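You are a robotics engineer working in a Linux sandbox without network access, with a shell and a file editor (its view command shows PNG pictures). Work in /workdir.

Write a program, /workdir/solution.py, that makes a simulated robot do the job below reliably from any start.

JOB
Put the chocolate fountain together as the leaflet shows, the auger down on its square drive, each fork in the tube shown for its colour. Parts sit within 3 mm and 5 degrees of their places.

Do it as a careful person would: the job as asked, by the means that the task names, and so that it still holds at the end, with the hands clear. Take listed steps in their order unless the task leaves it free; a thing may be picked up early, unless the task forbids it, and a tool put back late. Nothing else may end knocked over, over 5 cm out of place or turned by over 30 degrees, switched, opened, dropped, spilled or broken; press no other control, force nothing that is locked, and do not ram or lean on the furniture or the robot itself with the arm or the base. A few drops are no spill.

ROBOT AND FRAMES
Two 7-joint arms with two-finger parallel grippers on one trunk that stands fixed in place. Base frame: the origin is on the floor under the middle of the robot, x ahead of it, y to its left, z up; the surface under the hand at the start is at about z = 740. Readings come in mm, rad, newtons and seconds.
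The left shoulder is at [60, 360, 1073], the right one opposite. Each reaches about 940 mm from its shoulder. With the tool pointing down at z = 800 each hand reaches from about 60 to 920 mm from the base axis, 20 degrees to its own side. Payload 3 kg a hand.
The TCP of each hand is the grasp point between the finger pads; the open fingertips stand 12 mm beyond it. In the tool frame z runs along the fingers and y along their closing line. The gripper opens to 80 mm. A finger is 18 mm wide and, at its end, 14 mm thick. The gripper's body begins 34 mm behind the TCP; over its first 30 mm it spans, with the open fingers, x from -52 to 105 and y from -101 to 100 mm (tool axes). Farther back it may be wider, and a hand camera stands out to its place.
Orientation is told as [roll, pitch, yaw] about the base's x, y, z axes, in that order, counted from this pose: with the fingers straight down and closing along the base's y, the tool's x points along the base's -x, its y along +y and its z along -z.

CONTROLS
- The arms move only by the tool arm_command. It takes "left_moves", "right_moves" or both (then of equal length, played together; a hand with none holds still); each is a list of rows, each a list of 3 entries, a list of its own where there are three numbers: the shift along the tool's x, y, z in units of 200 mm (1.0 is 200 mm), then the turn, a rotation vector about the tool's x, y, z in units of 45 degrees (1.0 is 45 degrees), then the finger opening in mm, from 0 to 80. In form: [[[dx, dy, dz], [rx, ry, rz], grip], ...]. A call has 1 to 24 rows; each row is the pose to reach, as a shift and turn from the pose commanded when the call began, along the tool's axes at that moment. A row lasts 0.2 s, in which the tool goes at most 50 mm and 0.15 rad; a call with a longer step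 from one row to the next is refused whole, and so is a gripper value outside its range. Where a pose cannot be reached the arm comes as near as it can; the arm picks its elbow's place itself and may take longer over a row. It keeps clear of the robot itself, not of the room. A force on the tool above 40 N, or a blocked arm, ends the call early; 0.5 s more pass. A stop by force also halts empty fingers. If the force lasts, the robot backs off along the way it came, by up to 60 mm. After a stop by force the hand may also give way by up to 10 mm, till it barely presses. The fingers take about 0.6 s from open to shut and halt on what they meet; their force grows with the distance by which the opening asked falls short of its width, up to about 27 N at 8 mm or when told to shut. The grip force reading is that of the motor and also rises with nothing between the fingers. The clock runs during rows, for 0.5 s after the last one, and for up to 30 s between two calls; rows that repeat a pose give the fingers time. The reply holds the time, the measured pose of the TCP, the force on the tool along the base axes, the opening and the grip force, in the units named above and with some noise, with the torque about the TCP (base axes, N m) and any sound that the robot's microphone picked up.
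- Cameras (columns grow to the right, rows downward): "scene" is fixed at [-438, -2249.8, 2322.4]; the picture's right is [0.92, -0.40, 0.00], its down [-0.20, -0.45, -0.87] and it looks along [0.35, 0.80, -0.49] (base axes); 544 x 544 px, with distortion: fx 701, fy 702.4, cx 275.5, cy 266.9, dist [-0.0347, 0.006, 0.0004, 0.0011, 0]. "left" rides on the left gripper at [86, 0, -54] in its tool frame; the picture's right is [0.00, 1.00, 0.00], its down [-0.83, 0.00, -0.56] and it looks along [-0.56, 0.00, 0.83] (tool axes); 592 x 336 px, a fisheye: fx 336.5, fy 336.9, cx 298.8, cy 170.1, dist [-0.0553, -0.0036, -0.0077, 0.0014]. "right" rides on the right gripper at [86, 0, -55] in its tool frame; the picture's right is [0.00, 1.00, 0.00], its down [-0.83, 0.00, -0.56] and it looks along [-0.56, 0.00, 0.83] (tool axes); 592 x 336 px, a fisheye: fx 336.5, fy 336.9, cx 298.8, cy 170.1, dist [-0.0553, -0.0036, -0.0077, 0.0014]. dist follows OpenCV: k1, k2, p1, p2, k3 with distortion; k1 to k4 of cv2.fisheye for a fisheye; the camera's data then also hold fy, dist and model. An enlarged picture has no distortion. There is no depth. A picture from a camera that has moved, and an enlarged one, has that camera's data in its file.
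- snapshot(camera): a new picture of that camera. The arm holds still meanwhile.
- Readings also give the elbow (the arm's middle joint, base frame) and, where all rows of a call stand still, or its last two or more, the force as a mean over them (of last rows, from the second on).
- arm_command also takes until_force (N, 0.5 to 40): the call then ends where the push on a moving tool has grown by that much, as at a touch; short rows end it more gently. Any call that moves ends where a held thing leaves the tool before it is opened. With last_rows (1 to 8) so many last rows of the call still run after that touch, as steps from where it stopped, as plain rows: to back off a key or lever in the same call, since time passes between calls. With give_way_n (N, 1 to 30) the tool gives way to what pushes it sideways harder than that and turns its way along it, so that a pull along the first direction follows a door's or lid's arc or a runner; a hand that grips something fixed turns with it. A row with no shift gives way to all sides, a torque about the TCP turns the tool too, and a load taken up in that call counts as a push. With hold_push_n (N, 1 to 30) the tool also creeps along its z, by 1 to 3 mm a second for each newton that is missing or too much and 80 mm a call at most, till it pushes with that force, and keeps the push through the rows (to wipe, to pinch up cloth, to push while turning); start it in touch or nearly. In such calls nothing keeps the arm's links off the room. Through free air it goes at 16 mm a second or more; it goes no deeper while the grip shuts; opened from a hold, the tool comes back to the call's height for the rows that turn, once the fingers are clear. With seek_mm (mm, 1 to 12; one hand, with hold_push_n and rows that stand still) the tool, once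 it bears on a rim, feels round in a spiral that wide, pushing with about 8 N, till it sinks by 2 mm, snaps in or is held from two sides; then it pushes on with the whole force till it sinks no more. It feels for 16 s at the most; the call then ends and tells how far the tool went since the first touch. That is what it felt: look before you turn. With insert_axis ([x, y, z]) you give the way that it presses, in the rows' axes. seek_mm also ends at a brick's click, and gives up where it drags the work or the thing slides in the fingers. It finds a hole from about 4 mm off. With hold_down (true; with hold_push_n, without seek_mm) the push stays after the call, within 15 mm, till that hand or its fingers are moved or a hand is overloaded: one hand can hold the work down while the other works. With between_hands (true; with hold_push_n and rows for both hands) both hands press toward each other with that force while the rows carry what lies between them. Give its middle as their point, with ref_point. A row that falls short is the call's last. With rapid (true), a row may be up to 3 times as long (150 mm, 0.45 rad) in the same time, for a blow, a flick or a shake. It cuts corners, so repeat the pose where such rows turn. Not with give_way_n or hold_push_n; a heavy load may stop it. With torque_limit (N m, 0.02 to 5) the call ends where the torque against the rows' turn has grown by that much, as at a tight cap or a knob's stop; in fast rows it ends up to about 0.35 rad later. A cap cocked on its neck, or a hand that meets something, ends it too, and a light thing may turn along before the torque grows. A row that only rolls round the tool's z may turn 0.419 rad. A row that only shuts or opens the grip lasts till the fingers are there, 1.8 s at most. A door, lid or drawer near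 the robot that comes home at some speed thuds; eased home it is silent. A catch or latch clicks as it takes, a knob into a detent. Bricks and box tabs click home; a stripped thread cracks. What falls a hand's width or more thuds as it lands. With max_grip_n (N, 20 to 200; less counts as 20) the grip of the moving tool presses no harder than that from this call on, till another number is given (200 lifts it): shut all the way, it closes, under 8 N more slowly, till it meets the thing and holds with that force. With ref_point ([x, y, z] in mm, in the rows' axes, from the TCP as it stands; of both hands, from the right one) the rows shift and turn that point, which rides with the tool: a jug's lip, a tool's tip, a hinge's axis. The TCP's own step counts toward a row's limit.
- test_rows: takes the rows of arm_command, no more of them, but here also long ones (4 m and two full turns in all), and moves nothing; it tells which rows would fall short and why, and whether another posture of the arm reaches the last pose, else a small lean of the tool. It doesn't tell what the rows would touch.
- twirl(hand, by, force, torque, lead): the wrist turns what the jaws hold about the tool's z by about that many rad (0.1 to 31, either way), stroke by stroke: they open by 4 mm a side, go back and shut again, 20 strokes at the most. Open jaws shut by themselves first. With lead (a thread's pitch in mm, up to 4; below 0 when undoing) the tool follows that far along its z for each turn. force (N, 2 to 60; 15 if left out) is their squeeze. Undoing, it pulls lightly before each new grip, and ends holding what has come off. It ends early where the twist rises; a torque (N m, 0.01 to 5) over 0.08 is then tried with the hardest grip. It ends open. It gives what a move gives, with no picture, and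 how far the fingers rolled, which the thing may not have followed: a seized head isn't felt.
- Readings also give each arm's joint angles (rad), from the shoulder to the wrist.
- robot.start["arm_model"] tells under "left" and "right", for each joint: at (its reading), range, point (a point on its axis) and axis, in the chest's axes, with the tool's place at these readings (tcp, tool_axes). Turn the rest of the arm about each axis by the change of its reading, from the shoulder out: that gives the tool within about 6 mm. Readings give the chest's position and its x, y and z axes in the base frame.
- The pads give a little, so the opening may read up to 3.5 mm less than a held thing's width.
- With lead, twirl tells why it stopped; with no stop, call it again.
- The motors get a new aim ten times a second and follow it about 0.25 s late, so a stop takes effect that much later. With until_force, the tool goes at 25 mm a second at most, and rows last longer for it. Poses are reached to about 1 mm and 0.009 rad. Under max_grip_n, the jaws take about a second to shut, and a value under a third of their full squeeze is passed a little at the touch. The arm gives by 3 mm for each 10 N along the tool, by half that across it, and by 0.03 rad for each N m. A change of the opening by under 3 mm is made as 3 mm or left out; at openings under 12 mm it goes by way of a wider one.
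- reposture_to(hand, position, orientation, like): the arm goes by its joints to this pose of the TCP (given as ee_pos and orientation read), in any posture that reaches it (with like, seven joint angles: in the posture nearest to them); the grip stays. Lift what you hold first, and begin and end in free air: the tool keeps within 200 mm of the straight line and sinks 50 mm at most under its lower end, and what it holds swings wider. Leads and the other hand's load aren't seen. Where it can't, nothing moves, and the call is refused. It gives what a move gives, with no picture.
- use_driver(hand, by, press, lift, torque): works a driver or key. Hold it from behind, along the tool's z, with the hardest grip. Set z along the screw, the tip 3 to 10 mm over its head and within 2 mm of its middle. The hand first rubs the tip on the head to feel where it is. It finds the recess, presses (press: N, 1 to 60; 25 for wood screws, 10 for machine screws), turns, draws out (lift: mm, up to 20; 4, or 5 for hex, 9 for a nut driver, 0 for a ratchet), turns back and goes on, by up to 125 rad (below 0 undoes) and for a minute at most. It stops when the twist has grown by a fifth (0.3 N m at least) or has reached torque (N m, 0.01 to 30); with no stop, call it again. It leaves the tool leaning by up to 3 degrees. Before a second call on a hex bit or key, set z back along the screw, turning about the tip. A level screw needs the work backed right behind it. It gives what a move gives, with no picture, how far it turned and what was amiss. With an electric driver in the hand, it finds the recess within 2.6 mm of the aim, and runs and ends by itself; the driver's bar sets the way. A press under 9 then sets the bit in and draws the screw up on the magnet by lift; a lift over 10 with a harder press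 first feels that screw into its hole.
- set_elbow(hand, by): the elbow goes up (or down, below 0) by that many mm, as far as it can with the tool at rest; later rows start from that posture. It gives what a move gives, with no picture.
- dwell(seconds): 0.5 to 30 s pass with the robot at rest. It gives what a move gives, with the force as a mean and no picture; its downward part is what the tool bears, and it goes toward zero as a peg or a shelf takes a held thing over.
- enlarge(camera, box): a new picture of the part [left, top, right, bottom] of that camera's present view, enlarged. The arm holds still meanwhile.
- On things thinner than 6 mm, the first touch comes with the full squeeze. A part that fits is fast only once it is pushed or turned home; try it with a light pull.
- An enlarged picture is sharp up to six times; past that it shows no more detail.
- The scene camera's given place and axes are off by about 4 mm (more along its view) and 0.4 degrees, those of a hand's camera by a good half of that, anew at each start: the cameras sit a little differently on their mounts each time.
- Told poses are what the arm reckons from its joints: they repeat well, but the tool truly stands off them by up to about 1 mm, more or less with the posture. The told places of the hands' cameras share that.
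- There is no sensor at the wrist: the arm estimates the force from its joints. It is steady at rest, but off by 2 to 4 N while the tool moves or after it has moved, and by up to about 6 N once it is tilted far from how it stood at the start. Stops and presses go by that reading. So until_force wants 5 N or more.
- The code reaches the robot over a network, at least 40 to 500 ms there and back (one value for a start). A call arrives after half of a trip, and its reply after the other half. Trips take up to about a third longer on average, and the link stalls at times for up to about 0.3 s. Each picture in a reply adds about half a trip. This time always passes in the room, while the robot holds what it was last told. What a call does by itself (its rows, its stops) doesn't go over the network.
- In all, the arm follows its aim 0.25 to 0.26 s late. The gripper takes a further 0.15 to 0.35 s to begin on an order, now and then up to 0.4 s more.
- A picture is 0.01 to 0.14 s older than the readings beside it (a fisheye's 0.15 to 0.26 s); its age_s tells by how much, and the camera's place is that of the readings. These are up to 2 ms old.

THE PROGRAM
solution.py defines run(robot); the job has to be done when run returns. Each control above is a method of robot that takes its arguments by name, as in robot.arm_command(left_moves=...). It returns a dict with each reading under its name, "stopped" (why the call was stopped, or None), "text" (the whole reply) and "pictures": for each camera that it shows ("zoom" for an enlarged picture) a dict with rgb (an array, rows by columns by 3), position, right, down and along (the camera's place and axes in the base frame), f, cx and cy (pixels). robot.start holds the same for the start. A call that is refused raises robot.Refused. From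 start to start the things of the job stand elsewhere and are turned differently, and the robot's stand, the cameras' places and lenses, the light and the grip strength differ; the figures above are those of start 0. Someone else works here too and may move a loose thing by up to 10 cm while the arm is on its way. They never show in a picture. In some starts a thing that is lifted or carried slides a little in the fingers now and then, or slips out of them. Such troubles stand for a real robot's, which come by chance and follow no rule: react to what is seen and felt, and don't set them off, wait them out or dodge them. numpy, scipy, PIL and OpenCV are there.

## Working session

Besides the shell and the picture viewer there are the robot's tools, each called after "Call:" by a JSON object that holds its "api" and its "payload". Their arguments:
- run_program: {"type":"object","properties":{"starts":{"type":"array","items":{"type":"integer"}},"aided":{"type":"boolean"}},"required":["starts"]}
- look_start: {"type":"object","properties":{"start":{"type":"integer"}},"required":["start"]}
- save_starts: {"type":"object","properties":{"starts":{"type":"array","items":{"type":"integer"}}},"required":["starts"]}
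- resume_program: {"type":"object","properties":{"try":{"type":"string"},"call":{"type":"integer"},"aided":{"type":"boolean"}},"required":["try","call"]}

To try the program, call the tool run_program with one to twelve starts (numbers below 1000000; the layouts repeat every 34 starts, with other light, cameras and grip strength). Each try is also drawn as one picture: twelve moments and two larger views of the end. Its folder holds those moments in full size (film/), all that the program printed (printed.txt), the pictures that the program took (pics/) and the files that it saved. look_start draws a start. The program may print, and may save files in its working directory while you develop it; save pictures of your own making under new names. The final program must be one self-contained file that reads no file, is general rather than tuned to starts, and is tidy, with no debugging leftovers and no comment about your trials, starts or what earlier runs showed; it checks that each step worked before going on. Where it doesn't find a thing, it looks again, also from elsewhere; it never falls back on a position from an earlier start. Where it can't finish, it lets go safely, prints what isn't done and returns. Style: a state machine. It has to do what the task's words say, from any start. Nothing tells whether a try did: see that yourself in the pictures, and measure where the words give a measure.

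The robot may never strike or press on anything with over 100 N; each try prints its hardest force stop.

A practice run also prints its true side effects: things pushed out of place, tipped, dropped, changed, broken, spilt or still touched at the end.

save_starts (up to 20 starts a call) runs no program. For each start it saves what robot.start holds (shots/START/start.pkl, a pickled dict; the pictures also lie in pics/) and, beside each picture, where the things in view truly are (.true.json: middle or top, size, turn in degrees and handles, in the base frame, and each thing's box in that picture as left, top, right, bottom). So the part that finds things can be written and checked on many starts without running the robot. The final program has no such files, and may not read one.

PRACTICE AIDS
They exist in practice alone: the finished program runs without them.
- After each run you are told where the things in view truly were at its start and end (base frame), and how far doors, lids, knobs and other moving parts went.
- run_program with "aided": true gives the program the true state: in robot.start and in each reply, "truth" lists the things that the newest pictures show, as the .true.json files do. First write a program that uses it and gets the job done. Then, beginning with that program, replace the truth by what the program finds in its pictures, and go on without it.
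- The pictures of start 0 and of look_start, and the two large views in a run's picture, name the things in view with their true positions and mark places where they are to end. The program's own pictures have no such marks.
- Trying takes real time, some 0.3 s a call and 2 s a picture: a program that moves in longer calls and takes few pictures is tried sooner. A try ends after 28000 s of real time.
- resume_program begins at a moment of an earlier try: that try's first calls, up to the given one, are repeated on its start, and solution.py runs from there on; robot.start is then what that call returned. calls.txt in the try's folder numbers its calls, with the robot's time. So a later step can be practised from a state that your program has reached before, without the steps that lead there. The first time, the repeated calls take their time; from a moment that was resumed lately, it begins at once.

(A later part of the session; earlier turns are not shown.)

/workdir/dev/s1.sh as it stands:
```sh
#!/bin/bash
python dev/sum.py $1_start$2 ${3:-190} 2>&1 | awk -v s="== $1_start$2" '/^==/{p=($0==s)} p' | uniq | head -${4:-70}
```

```bash
cd /workdir; dev/s1.sh 025 29 190 60; tail -12 runs/025_start29/log.txt | cut -c1-200
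```

```text
== 025_start29
[105 t207] take seat riser left 24 pick[ 383. -143. 799. -75. 0.] drop[493.5 23.1 900. -37.5 0. ]
   EMULATED SLIP riser [ 383.3 -142.1 804.6] tilt 0
    locate#148 riser lead[ 383. -143. 774.5] -> 0.74 [ 383.1 -141.3 774.1] tilt 1 ERR[ 0.1 -0.3 0.1] tilt0 cpu 5
[464 t840] take plant red fork right 21 pick[ 627.6 -233.9 766.5 185. 0. ] drop[ 623.7 -25.2 900.4 -175.4 -10. ]
   fit#482 red fork 0.73 d[ 1.7 -1.6 -4.9] up[-1.2 2. ] 2nd 0.72 ERR[ 3. -4. -4.3] tilt3 hand_over
   EMULATED SLIP red fork [ 588.2 -152.2 896.9] tilt 1
    locate#527 red fork lead[671.5 -97.4 760. ] -> 0.73 [ 607. -127.2 745.7] tilt 90 ERR[ 1. -1.2 -0.3] tilt90 cpu 5
[536 t981] take plant yellow fork right 21 pick[ 614. -163.1 766.4 185. 0. ] drop[ 620.7 12.6 900.4 -175.4 -10. ]
   fit#544 yellow fork 0.48 d[-10.1 -2.5 -0. ] up-168.7 2nd 0.25 ERR[ 7.7 1.1 -1.1] tilt90 take
   EMULATED SLIP yellow fork [ 528.4 -175.6 899.4] tilt 11
    locate#593 yellow fork lead[ 497.9 -118.4 760. ] -> 0.69 [ 498.4 -114.8 749.7] tilt 92 ERR[ 0.4 -0.8 0.7] tilt92 cpu 5
[599 t1111] take plant blue fork left 21 pick[ 616.5 -199.3 767.8 -174.8 10. ] drop[614.6 88.4 900.4 184.6 -10. ]
   fit#623 blue fork 0.70 d[ 4.4 4.2 -9.4] up[0.8 0.8] 2nd 0.70 ERR[ 3. 2.5 -6.9] tilt0 hand_over
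   fit#641 blue fork 0.74 d[-1.8 0.1 -0.9] up[ 0.3 -0.1] 2nd 0.74 ERR[-5.2 -0. -6.9] tilt1 plant
   down#649 high 66.9 foot-off [-0.1 -0.4] yaw 185 F[0.2, 0.6, -0.3]
   fit#652 blue fork 0.74 d[-0.4 -0.4 -0.4] up[-0.2 0.3] 2nd 0.73 ERR[-5.6 -0.4 -7.3] tilt1 plant
   down#657 high 66.9 foot-off [0.9 0.9] yaw 185 F[1.1, 0.0, 1.6]
   down#663 high 66.8 foot-off [ 1.4 -1. ] yaw 185 F[0.4, 1.7, 0.0]
   down#666 high 66.6 foot-off [-0.1 2. ] yaw 185 F[-0.5, 0.0, 0.0]
   down#670 high -7.2 foot-off [-2.8 -0.1] yaw 185 F[-4.2, -2.8, 5.9]
   fit#672 blue fork 0.81 d[2.2 0.5 0.2] up[2.1 0.4] 2nd 0.81 ERR[-4.7 -0.3 -6.9] tilt2 plant
plant: the blue fork does not go into its place
   fit#677 blue fork 0.76 d[-1.9 -0.2 -0.8] up[-0.9 0.1] 2nd 0.75 ERR[-5.8 -0.9 -7.8] tilt0 plant
   down#685 high 66.5 foot-off [0.6 0.2] yaw 185 F[0.0, 1.3, 0.4]
   fit#688 blue fork 0.74 d[-0.1 -0.2 1.1] up[-0.2 0.1] 2nd 0.74 ERR[-5.8 -0.4 -7.7] tilt0 plant
   down#689 high 66.7 foot-off [ 0.2 -0.8] yaw 185 F[0.0, -0.2, 0.1]
   down#695 high 66.8 foot-off [2.3 0.9] yaw 185 F[-0.3, 0.3, 0.5]
   down#701 high 66.6 foot-off [0.8 2.1] yaw 185 F[-0.6, 1.5, 1.1]
   down#704 high -7.2 foot-off [-1.7 0. ] yaw 185 F[-2.4, -0.1, 4.1]
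   fit#706 blue fork 0.81 d[1.9 0.5 0.1] up[1.7 0.4] 2nd 0.72 ERR[-4.5 -0.8 -7.1] tilt1 plant
plant: the blue fork does not go into its place
   fit#716 blue fork 0.75 d[0.1 0.2 0.6] up59.6 2nd 0.75 ERR[-0.5 -2.3 -8.8] tilt51 put_aside
   down#721 high -9.5 foot-off [-0.2 0.4] yaw 60 F[-1.2, 0.8, 0.6]
    locate#753 blue fork lead[ 413.4 -412.4 760. ] -> 0.73 [ 373.9 -480.2 745.6] tilt 90 ERR[ 0.9 0.8 -0.4] tilt90 cpu 5
[758 t1378] take plant green fork right 21 pick[ 623. -271.4 766.5 185.5 0. ] drop[ 617.6 50.5 900.4 -175.4 -10. ]
   fit#763 green fork 0.68 d[-8.1 0.9 -0.1] up-174.8 2nd 0.44 ERR[-8.2 -0.8 -0.1] tilt90 take
   fit#778 green fork 0.71 d[ 4. -6.6 -13.8] up[ 0.7 -1.2] 2nd 0.70 ERR[ 3. -4.2 -5.2] tilt0 hand_over
   fit#795 green fork 0.78 d[ 0.2 -0.2 -0.8] up[0.3 0. ] 2nd 0.78 ERR[-4.2 -0.3 -4.7] tilt1 plant
   down#803 high 69.4 foot-off [0.4 0.7] yaw -175 F[1.6, 0.0, -0.4]
   fit#806 green fork 0.75 d[ 0.8 -0.1 -0.5] up[1.1 0.1] 2nd 0.74 ERR[-4.8 -1.2 -5.1] tilt1 plant
   down#809 high 68.8 foot-off [-0.7 1.1] yaw -175 F[0.2, -2.2, -1.0]
   down#812 high 68.9 foot-off [1.4 0.3] yaw -175 F[0.6, -1.0, 0.5]
   down#815 high 68.8 foot-off [-0. 1.8] yaw -175 F[0.7, -0.5, -1.5]
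   down#820 high -5.3 foot-off [-1.4 0.2] yaw -175 F[0.5, 0.1, -0.3]
   fit#822 green fork 0.75 d[0.9 0.2 1. ] up[-1.3 -0.1] 2nd 0.70 ERR[-1.5 -0.5 -4.2] tilt0 plant
[826 t1496] take plant blue fork right 20 pick[ 385.1 -461.3 755.1 59.4 17. ] drop[ 614.6 88.4 900.4 -175.4 -10. ]
   fit#849 blue fork 0.76 d[ 0.9 -2.5 -4.3] up[-0.5 1.3] 2nd 0.76 ERR[ 1.1 -4.7 -4. ] tilt3 hand_over
   fit#869 blue fork 0.78 d[ 0.3 -0.3 -0.2] up[0.4 0.1] 2nd 0.78 ERR[-4.8 -1.2 -4.7] tilt1 plant
   down#877 high -4.8 foot-off [-1.6 -0.5] yaw -175 F[0.1, -0.4, 0.4]
   fit#879 blue fork 0.80 d[2.4 0.7 0.5] up[-0.8 -0.1] 2nd 0.72 ERR[-0.4 -0.2 -4.2] tilt2 plant
[883 t1600] take plant red fork right 13 pick[ 627.1 -118.4 755.6 -21.4 24. ] drop[ 623.7 -25.2 900.4 -175.4 -10. ]
   fit#893 red fork 0.75 d[-0.9 1.9 -0.1] up-157.0 2nd 0.71 ERR[67.2 28.7 0.4] tilt90 take
[901 t1640] take plant red fork right 13 pick[ 629. -116.4 755.2 -22.5 24. ] drop[ 623.7 -25.2 900.4 -175.4 -10. ]
   fit#909 red fork 0.76 d[-2.4 -0.4 -0.1] up-157.0 2nd 0.73 ERR[67.4 28.8 -0.1] tilt90 take
[917 t1674] take plant red fork right 13 pick[ 628.5 -116.4 754.8 -22.5 24. ] drop[ 623.7 -25.2 900.4 -175.4 -10. ]
   fit#925 red fork 0.77 d[-2. -0.3 -0.1] up-157.1 2nd 0.73 ERR[67.4 28.7 -0.5] tilt90 take
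[933 t1709] take plant red fork right 13 pick[ 627.6 -116.3 754.5 -22.4 24. ] drop[ 623.7 -25.2 900.4 -175.4 -10. ]
   fit#941 red fork 0.77 d[-1. -0.6 -0.2] up-156.7 2nd 0.73 ERR[67.3 28.9 -0.8] tilt90 take
[949 t1744] take plant red fork right 13 pick[ 627.4 -116.3 754. -22.3 24. ] drop[ 623.7 -25.2 900.4 -175.4 -10. ]
   fit#16481 red fork 0.78 d[ 0.5 -0.6 -0. ] up-155.9 2nd 0.74 ERR[67.5 29.  -5. ] tilt90
[16481 t34520] take plant red fork right 10 pick[ 654.5 -104.9  750.1 -110.9   24. ] drop[ 623.7  -25.2  900.4 -175.4  -10. ]
   fit#16484 red fork 0.79 d[-0.3  0.4  0. ] up24.1 2nd 0.53 ERR[-0.3 -0.8 -5. ] tilt90
[16484 t34526] take plant red fork right 10 pick[ 626.8 -116.8  750.2  -20.9   24. ] drop[ 623.7  -25.2  900.4 -175.4  -10. ]
   fit#16487 red fork 0.78 d[ 0.3 -0.2  0. ] up-156.0 2nd 0.75 ERR[67.6 29.1 -4.9] tilt90
[16487 t34533] take plant red fork right 10 pick[ 654.5 -104.9  750.2 -111.    24. ] drop[ 623.7  -25.2  900.4 -175.4  -10. ]
   fit#16490 red fork 0.78 d[-0.6  0.5  0. ] up24.1 2nd 0.52 ERR[-0.5 -0.6 -4.9] tilt90
[16490 t34539] take plant red fork right 10 pick[ 626.6 -116.6  750.2  -20.9   24. ] drop[ 623.7  -25.2  900.4 -175.4  -10. ]
   fit#16493 red fork 0.79 d[ 0.4 -0.6  0. ] up-155.9 2nd 0.75 ERR[67.4 29.  -4.9] tilt90
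[16493 t34545] take plant red fork right 10 pick[ 654.4 -105.   750.2 -110.9   24. ] drop[ 623.7  -25.2  900.4 -175.4  -10. ]
   fit#16496 red fork 0.78 d[-0.2  0.6  0.1] up24.1 2nd 0.52 ERR[-0.4 -0.6 -4.8] tilt90
[16496 t34552] take plant red fork right 11 pick[ 626.7 -116.6  750.3  -20.9   24. ] drop[ 623.7  -25.2  900.4 -175.4  -10. ]
```

```bash
cd /workdir; for d in runs/025_* runs/024_*; do echo $d $(stat -c %y $d/printed.txt | cut -c12-19) $(stat -c %y $d/log.txt | cut -c12-19) $(ls $d/pics | wc -l); done; mkdir -p /tmp/keep29; cd runs/025_start29/pics; ls | sort -n | head -3; ls | awk -F_ '$1+0>1000' | xargs rm -f; du -sh .; cd /workdir; cat src/a_head.py src/b_geom.py
```

```text
runs/025_start14 00:26:42 00:26:42 296
runs/025_start16 00:33:50 00:33:50 440
runs/025_start2 00:11:42 00:11:42 154
runs/025_start23 00:12:11 00:12:11 148
runs/025_start24 00:15:16 00:15:16 190
runs/025_start26 00:18:18 00:18:18 230
runs/025_start29 00:02:32 07:49:11 10484
runs/025_start8 00:19:25 00:19:25 256
runs/024_start14 23:54:59 23:54:59 356
runs/024_start29 23:38:39 23:38:39 152
runs/024_start7 23:41:16 23:41:16 186
runs/024_start8 23:43:31 23:43:31 234
000_left.json
000_left.png
000_right.json
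50M	.
"""Assembles the chocolate fountain of the leaflet with two arms.

Lengths are in mm and angles in degrees. A pose is [x, y, z, yaw, pitch] of the TCP: the fingers
always close along a level line, yaw is the heading from the hand's camera to the TCP (it is not
wrapped, so it also tells how far the wrist is wound), and a positive pitch raises the camera.
"""
import contextlib
import functools
import itertools
from collections import Counter, namedtuple

import cv2
import numpy as np
from scipy.ndimage import minimum_filter1d
from scipy.optimize import least_squares
from scipy.sparse.csgraph import dijkstra
from scipy.spatial.transform import Rotation

HANDS = ("left", "right")
OTHER = {"left": "right", "right": "left"}
SIDE = {"left": 1.0, "right": -1.0}
AXES = np.eye(3)
UP = AXES[2]
TABLE = 740.0

# A hand's camera in the tool's axes: its place, and a line of sight that passes clear of the fingers.
CAMERA, SIGHT = np.array([86.0, 0.0, -54.0]), np.array([-0.5, 0.0, 0.866])


class Trouble(Exception):
    """A step has not worked out."""


# ------------------------------------------------------------------------------------- the kit

# Heights count from a thing's foot. width: what the fingers close on, with their tips depth below its top.
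# body: (radius, from, to, and maybe x, y) of the cylinders that enclose it. section: (radius, height) along
# its surface, up the outside. marks: the rings that show from afar. holds: (depth, width) of other places to grip.
Kind = namedtuple("Kind", "height width depth body section marks holds", defaults=[()] * 4)

TUBE_PLACES = [(126.0, y) for y in (57.0, 19.0, -19.0, -57.0)]
TUBE_TOP = 94.0


def tier(height, skirt):
    shares = np.linspace(1, 0, 6)
    dome = np.stack([22.55 + (skirt - 22.55) * shares, (height - 12) * (1 - shares ** 1.7)], -1)
    inside = (dome * [0.85, 0.9])[:0:-1]
    return Kind(height, 45.0, 11.0, ((skirt, 0, 12), (0.8 * skirt, 12, 22), (23, 22, height)),
                ((19.15, height - 1), *inside, *dome, (22.55, height), (19.15, height), (19.15, height - 1)),
                ((19.2, height), (skirt, 0)))


KINDS = {
    "base": Kind(100.0, 0.0, 0.0, ((76, 0, 40), (72, 40, 85), (15, 85, 115), (14, 14, 65, 0, -76),
                                   *((8, 0, TUBE_TOP, *place) for place in TUBE_PLACES),
                                   *((36, 0, 14, x, y) for x in (-55, 60, 117) for y in (-55, 55))),
                 ((0, 85), (14.4, 85), (14.4, 97), (12.4, 100), (0, 100)), ((15, 97), (64, 85))),
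    "basin": Kind(30.0, 36.4, 13.0, ((75, 0, 15), (95, 15, 40)),
                  ((15.2, 0), (62, 0), (74, 6), (86, 20), (94.4, 40), (92.2, 40), (83, 22), (72, 9), (60, 3), (22.5, 3),
                   (22.5, 16), (18.7, 16), (18.5, 26), (17.4, 30), (15.2, 30), (15.2, 1)), ((93.2, 40), (93.2, 40), (15, 30))),
    "riser": Kind(69.0, 36.4, 22.0, ((23, 0, 40), (19, 40, 69)),
                  ((19.2, 14), (19.2, 0), (22.5, 0), (22.5, 40), (18.5, 40), (18.5, 66), (17.5, 69), (15.3, 69), (15.3, 14)),
                  ((15, 69), (15, 69), (22.5, 40)), ((55, 45), (42, 45), (14, 36.4))),
    "large": tier(36.0, 66.0),
    "medium": tier(34.0, 53.0),
    "small": tier(33.0, 40.0),
    "crown": Kind(33.0, 57.0, 14.0, ((23, 0, 20), (29, 20, 33)),
                  ((19.2, 14), (19.2, 0), (22.5, 0), (22.5, 18), (29.05, 33), (27.35, 33), (21, 20), (19.2, 14)),
                  ((28.3, 33),), ((33, 45),)),
    "auger": Kind(205.0, 14.0, 17.0, ((14, 0, 170), (7, 170, 205)),
                  ((0, 0), (7.4, 0), (7.4, 21), (5.5, 25), (5.5, 179), (7, 180.5), (7, 202), (6.4, 204.4), (0, 204.4)),
                  holds=((12, 14),)),
    "fork": Kind(144.0, 13.0, 17.0, ((3.5, 0, 74), (6.5, 74, 144)), ((2, 23), (2, 61)),
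                 holds=((50, 13), (58, 13), (30, 13), (9, 13))),
    "pot": Kind(75.0, 0.0, 0.0, ((26, 0, 15), (19, 15, 75)), ((26, 0), (26, 3), (18.6, 30), (18.6, 75), (16, 75), (16, 8)), ((17, 75), (26, 2))),
    "tube": Kind(0.0, 0.0, 0.0, (), ((8, -3), (8, 0), (5.5, 0), (5.5, -3))),
}
TIERS = ("large", "medium", "small")
HOLLOW, SLIM = ("basin", "riser", "crown", *TIERS), ("auger", "fork")
LYING_TILTS = {"riser": 90.0, "crown": 79.0, "small": 118.0, "auger": 90.0, "fork": 90.0}
HANDLE_LENGTH = 70.0
FORK_BEDS = (20.0, 6.5)
POT_FLOOR = 8.0
FLIGHT_RADIUS, FLIGHT_THICKNESS, FLIGHT_PITCH, FLIGHT_TOP, FLIGHT_TURNS = 13.8, 1.6, 25.83, -36.4, 6

# The leaflet's steps: each part, and how high over the table its top stands once it is seated.
STEPS = (("basin", 115.0), ("riser", 170.0), ("large", 157.0), ("riser", 226.0), ("medium", 213.0),
         ("riser", 282.0), ("small", 269.0), ("auger", 304.0), ("crown", 302.0))

# The leaflet leans on its stand. Its plan shows the forks in a column, the one at the base's +y on top.
LEAFLET_WIDTH, LEAFLET_LENGTH, LEAFLET_DEPTH, LEAFLET_LEAN = 420.0, 297.0, 193.0, 27.0
MARKS_ASIDE, MARKS_UP = 155.0, np.array([68.7, 54.4, 40.1, 25.9])

# The hues of the handles, and of what else lies about.
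COLOURS = {"red": (1.95, -1.36), "yellow": (2.15, 1.36), "green": (0.1, 1.76), "blue": (-1.1, 0.0)}
NEUTRALS = {"wood": (0.8, 0.2), "dark wood": (1.4, 0.16), "steel": (0.15, 0.1)}


# ------------------------------------------------------------------------------------ geometry

def norm(v):
    return np.linalg.norm(v, axis=-1)


def unit(v):
    return v / np.maximum(norm(v), 1e-9)[..., None]


def dot(a, b):
    return (a * b).sum(-1)


def wrap(angle, period=360.0):
    return (angle + period / 2) % period - period / 2


def heading(yaw):
    a = np.radians(yaw)
    return np.stack([np.cos(a), np.sin(a), 0 * a], -1)


def bearing(v):
    return np.degrees(np.arctan2(v[..., 1], v[..., 0]))


def tilted(tilt, yaw):
    """The direction that leans from the vertical toward a heading."""
    tilt = np.radians(tilt)[..., None]
    return np.sin(tilt) * heading(yaw) + np.cos(tilt) * UP


def turned(yaw):
    return Rotation.from_euler("z", yaw, degrees=True).as_matrix()


def frame_about(up, ahead):
    """Axes as columns, with z along up and x as near to ahead as can be."""
    side = unit(np.cross(up, ahead))
    return np.stack([np.cross(side, up), side, up], -1)


def leaning(up):
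    """Axes as columns, with z along up and y level."""
    return frame_about(up, UP + 1e-4 * AXES[0])


def pose_of(tcp, yaw, pitch):
    """A pose, or an array of them."""
    return np.stack(np.broadcast_arrays(*np.moveaxis(np.asarray(tcp, float), -1, 0), yaw, pitch), -1)


def tool_axes(pose):
    """The tool's x, y and z as columns."""
    ahead, pitch = heading(pose[..., 3]), np.radians(pose[..., 4])[..., None]
    return np.stack([UP * np.sin(pitch) - ahead * np.cos(pitch), heading(pose[..., 3] + 90),
                     -UP * np.cos(pitch) - ahead * np.sin(pitch)], -1)


def shifted(pose, shift):
    return pose_of(pose[..., :3] + shift, pose[..., 3], pose[..., 4])


def backed(pose, by=55.0):
    """The pose from which a hand looks at what it is about to grip, and to which it draws back."""
    return shifted(pose, -by * tool_axes(pose)[..., 2])


def sampled(image, pixels):
    """A picture's values at places given as column and row."""
    count = pixels.size // 2
    grid = np.zeros((count // 2048 + 1, 2048, 2), np.float32)
    grid.reshape(-1, 2)[:count] = pixels.reshape(-1, 2)
    values = cv2.remap(image, grid, None, cv2.INTER_LINEAR, borderMode=cv2.BORDER_REPLICATE)
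    return values.reshape(grid.size // 2, -1)[:count].reshape(pixels.shape[:-1] + image.shape[2:])


def shoulder(hand):
    return np.array([60.0, 360.0 * SIDE[hand], 1073.0])


# -------------------------------------------------------------------------------------- things

# A wire is a pair of arrays: points on a thing's edges, and the directions along them. What shows
# depends on the eye, which is given in the thing's own axes.
GRAZING = -0.6


def circle(radius, height, count):
    angles = np.arange(count) * 360.0 / count
    return radius * heading(angles) + height * UP, heading(angles + 90)


def segment(a, b, count):
    return np.linspace(a, b, count), np.tile(unit(b - a), (count, 1))


def joined(wires):
    return tuple(np.concatenate(part) for part in zip(*wires))


@functools.cache
def section_field(kind):
    """How far places lie outside a kind's section, two to the mm from 100 under its foot."""
    corners = (np.array(KINDS[kind].section) + [0, 100]) * 2
    solid = cv2.fillPoly(np.zeros((800, 400), np.uint8), [corners.round().astype(np.int32)], 1)
    return (cv2.distanceTransform(1 - solid, cv2.DIST_L2, 5) - cv2.distanceTransform(solid, cv2.DIST_L2, 5) + solid) / 2


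def section_distance(kind, points):
    return sampled(section_field(kind), 2 * np.stack([np.hypot(points[..., 0], points[..., 1]), points[..., 2] + 100], -1))


def rays(points, eye):
    return points[:, None] + np.arange(2, 140, 1.2)[:, None] * unit(eye - points)[:, None]


def turned_wire(kind, eye):
    """The creases and the outline of a kind's section, as far as it doesn't hide them itself."""
    section, height = np.array(KINDS[kind].section, float), KINDS[kind].height
    steps, eye = np.diff(section, axis=0), eye + height * UP
    sharp = dot(unit(steps[1:]), unit(steps[:-1])) < 0.85
    wires = [circle(radius, z, int(np.clip(3 * radius, 24, 48))) for radius, z in section[1:-1][sharp]]
    for start, step in zip(section, steps):
        count = 1 + int(norm(step) / 3.5)
        r, z = (start + (np.arange(count)[:, None] + 0.5) / count * step).T
        grazing = (r + step[0] / (step[1] or 1e-9) * (eye[2] - z)) / (norm(eye[:2]) + 1e-9)
        r, z, aside = r[np.abs(grazing) < 1], z[np.abs(grazing) < 1], np.degrees(np.arccos(grazing[np.abs(grazing) < 1]))
        for out in (heading(bearing(eye) - aside), heading(bearing(eye) + aside)):
            points = r[:, None] * out + z[:, None] * UP
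            wires.append((points, unit(np.cross(step[1] * out - step[0] * UP, eye - points))))
    points, along = joined(wires)
    shown = section_distance(kind, rays(points, eye)).min(1) > GRAZING
    return points[shown] - height * UP, along[shown]


def rod(a, b, radius, eye, count=8):
    along = unit(b - a)
    toward = eye - a - along * dot(eye - a, along)
    near = min(radius / norm(toward), 0.9)
    sides = [radius * (near * unit(toward) + way * np.sqrt(1 - near ** 2) * np.cross(along, unit(toward))) for way in (-1, 1)]
    return joined(segment(a + side, b + side, count) for side in sides)


def tube_wires():
    rims = [circle(radius, TUBE_TOP - KINDS["base"].height, 24) for radius, _ in KINDS["tube"].section[1:-1]]
    return [(points + np.r_[place, 0], along) for place in TUBE_PLACES for points, along in rims]


def auger_wire(eye):
    """The auger's core and the rim of its flight, a right-handed screw that ends on top along x, as far as they show."""
    angles = -np.arange(0, 360 * FLIGHT_TURNS, 9.0)
    rim = FLIGHT_RADIUS * heading(angles) + UP * (FLIGHT_TOP + FLIGHT_PITCH * angles / 360)[:, None]
    along = unit(2 * np.pi * FLIGHT_RADIUS * heading(angles + 90) + FLIGHT_PITCH * UP)
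    points, along = joined([turned_wire("auger", eye), (rim, along), (rim - FLIGHT_THICKNESS * UP, along)])
    sight = np.concatenate([points[:, None], rays(points, eye)], 1)
    turns = (sight[..., 2] + FLIGHT_THICKNESS / 2 - FLIGHT_TOP) / FLIGHT_PITCH
    within = (norm(sight[..., :2]) < FLIGHT_RADIUS - 0.3) & (turns < 0.05) & (turns > -FLIGHT_TURNS - 0.05)
    crossed = np.diff(np.floor(turns - np.unwrap(bearing(sight), period=360) / 360)) != 0
    shown = ~(crossed & within[:, 1:]).any(1) & (section_distance("auger", sight + KINDS["auger"].height * UP).min(1) > GRAZING)
    return points[shown], along[shown]


def tine_wires(eye):
    return [rod(np.array([0, 2.9 * way, -128.0]), np.array([0, 2.7 * way, -141.0]), 0.65, eye, 3) for way in (-1, 1)]


def handle_wires(eye):
    """The outline of a fork's handle, a rounded square bar."""
    rounding, middle = 2.2, -HANDLE_LENGTH / 2 * UP
    half = np.array([KINDS["fork"].width, KINDS["fork"].width, HANDLE_LENGTH]) / 2
    corners = (half - rounding) * np.array(list(itertools.product((-1, 1), repeat=3))) + middle
    seen = (corners - eye) @ frame_about(unit(middle - eye), np.array([0.3, 1.0, 0.2]))
    outline = corners[cv2.convexHull((seen[:, :2] / seen[:, 2:]).astype(np.float32), returnPoints=False)[:, 0]]
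    wires = []
    for a, b in zip(outline, np.roll(outline, 1, 0)):
        out = unit(np.cross(b - a, a - eye))
        out *= rounding * np.sign(dot(out, a - middle))
        wires.append(segment(a + out, b + out, 20 if norm(b - a) > 20 else 8))
    return wires


def name_of(kind, colour=None):
    return f"{colour} fork" if colour else f"{kind} tier" if kind in TIERS else kind


class Thing:
    """Something of the kit, placed by the middle of its top and by its axes, with z from foot to top."""

    def __init__(self, kind, top, axes=AXES, colour=None):
        self.kind, self.top, self.axes, self.colour = kind, np.asarray(top, float), axes, colour
        self.shape, self.up = KINDS[kind], axes[:, 2]
        self.foot = self.top - self.shape.height * self.up
        self.middle, self.tilt = (self.top + self.foot) / 2, np.degrees(np.arccos(np.clip(self.up[2], -1, 1)))
        self.lying = abs(self.up[2]) < 0.7
        self.inspected = False
        self.name = name_of(kind, colour)

    def at(self, top, axes=None):
        return Thing(self.kind, top, self.axes if axes is None else axes, self.colour)

    def laid(self, middle, up, spin=0.0):
        """The thing with its middle at a place and its top toward up."""
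        return self.at(middle + self.shape.height / 2 * up, leaning(up) @ turned(spin))

    def stood(self, place, up):
        """The thing on the table at a place, with its top toward up."""
        return self.laid(np.r_[place[:2], TABLE + self.drop(up)], up)

    def resting_tilts(self):
        return [0.0, 180.0] * (self.kind in HOLLOW) + ([LYING_TILTS[self.kind]] if self.kind in LYING_TILTS else [])

    def resting_tilt(self):
        return min(self.resting_tilts(), key=lambda tilt: abs(tilt - self.tilt))

    def into(self, origin, axes):
        return self.at((self.top - origin) @ axes, axes.T @ self.axes)

    def out_of(self, origin, axes):
        return self.at(origin + axes @ self.top, axes @ self.axes)

    def wire(self, camera, among=()):
        """The edges that show from a place, in the base frame, without those that other things hide."""
        eye = (camera - self.top) @ self.axes
        wires = [auger_wire(eye) if self.kind == "auger" else turned_wire(self.kind, eye)]
        if self.kind == "base":
            wires += tube_wires()
        elif self.kind == "fork":
            wires += handle_wires(eye) + tine_wires(eye)
        points, along = (part @ self.axes.T for part in joined(wires))
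        sight, shown = rays(self.top + points, camera), np.ones(len(points), bool)
        for other in among:
            if norm(other.top - self.top) > 0.01:
                shown &= other.distance(sight).min(1) > GRAZING
        shown |= shown.sum() < 12
        return self.top + points[shown], along[shown]

    def distance(self, points):
        points = ((points - self.foot) @ self.axes).astype(np.float32)
        if self.kind in HOLLOW:
            return section_distance(self.kind, points)
        (x, y, z), least = np.moveaxis(points, -1, 0), np.inf
        for radius, low, high, *aside in self.shape.body:
            a, b = (np.hypot(x - aside[0], y - aside[1]) if aside else np.hypot(x, y)) - radius, np.maximum(low - z, z - high)
            least = np.minimum(least, np.hypot(np.maximum(a, 0), np.maximum(b, 0)) + np.minimum(np.maximum(a, b), 0))
        return least

    def drop(self, up):
        """How far it reaches under its middle when its top is toward up."""
        outline = self.shape.section if self.kind in HOLLOW else [(r, z) for r, *ends in self.shape.body for z in ends]
        radius, height = np.array(outline, float).T
        return (radius * norm(up[..., :2])[..., None] + (self.shape.height / 2 - height) * up[..., 2:]).max(-1)

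    def balls(self):
        """Balls (x, y, z, radius) along the edges of its body."""
        balls = []
        for radius, low, high, *aside in self.shape.body:
            size = min(radius if radius < 15 else 7.0, (high - low) / 2)
            for z in np.linspace(low + size, high - size, 1 + int((high - low) / 18)):
                ring = circle(radius - size, z, 1 + int((radius - size) / 4))[0] + np.r_[aside or (0, 0), 0]
                balls += [np.r_[self.foot + self.axes @ point, size] for point in ring]
        return np.array(balls)
```

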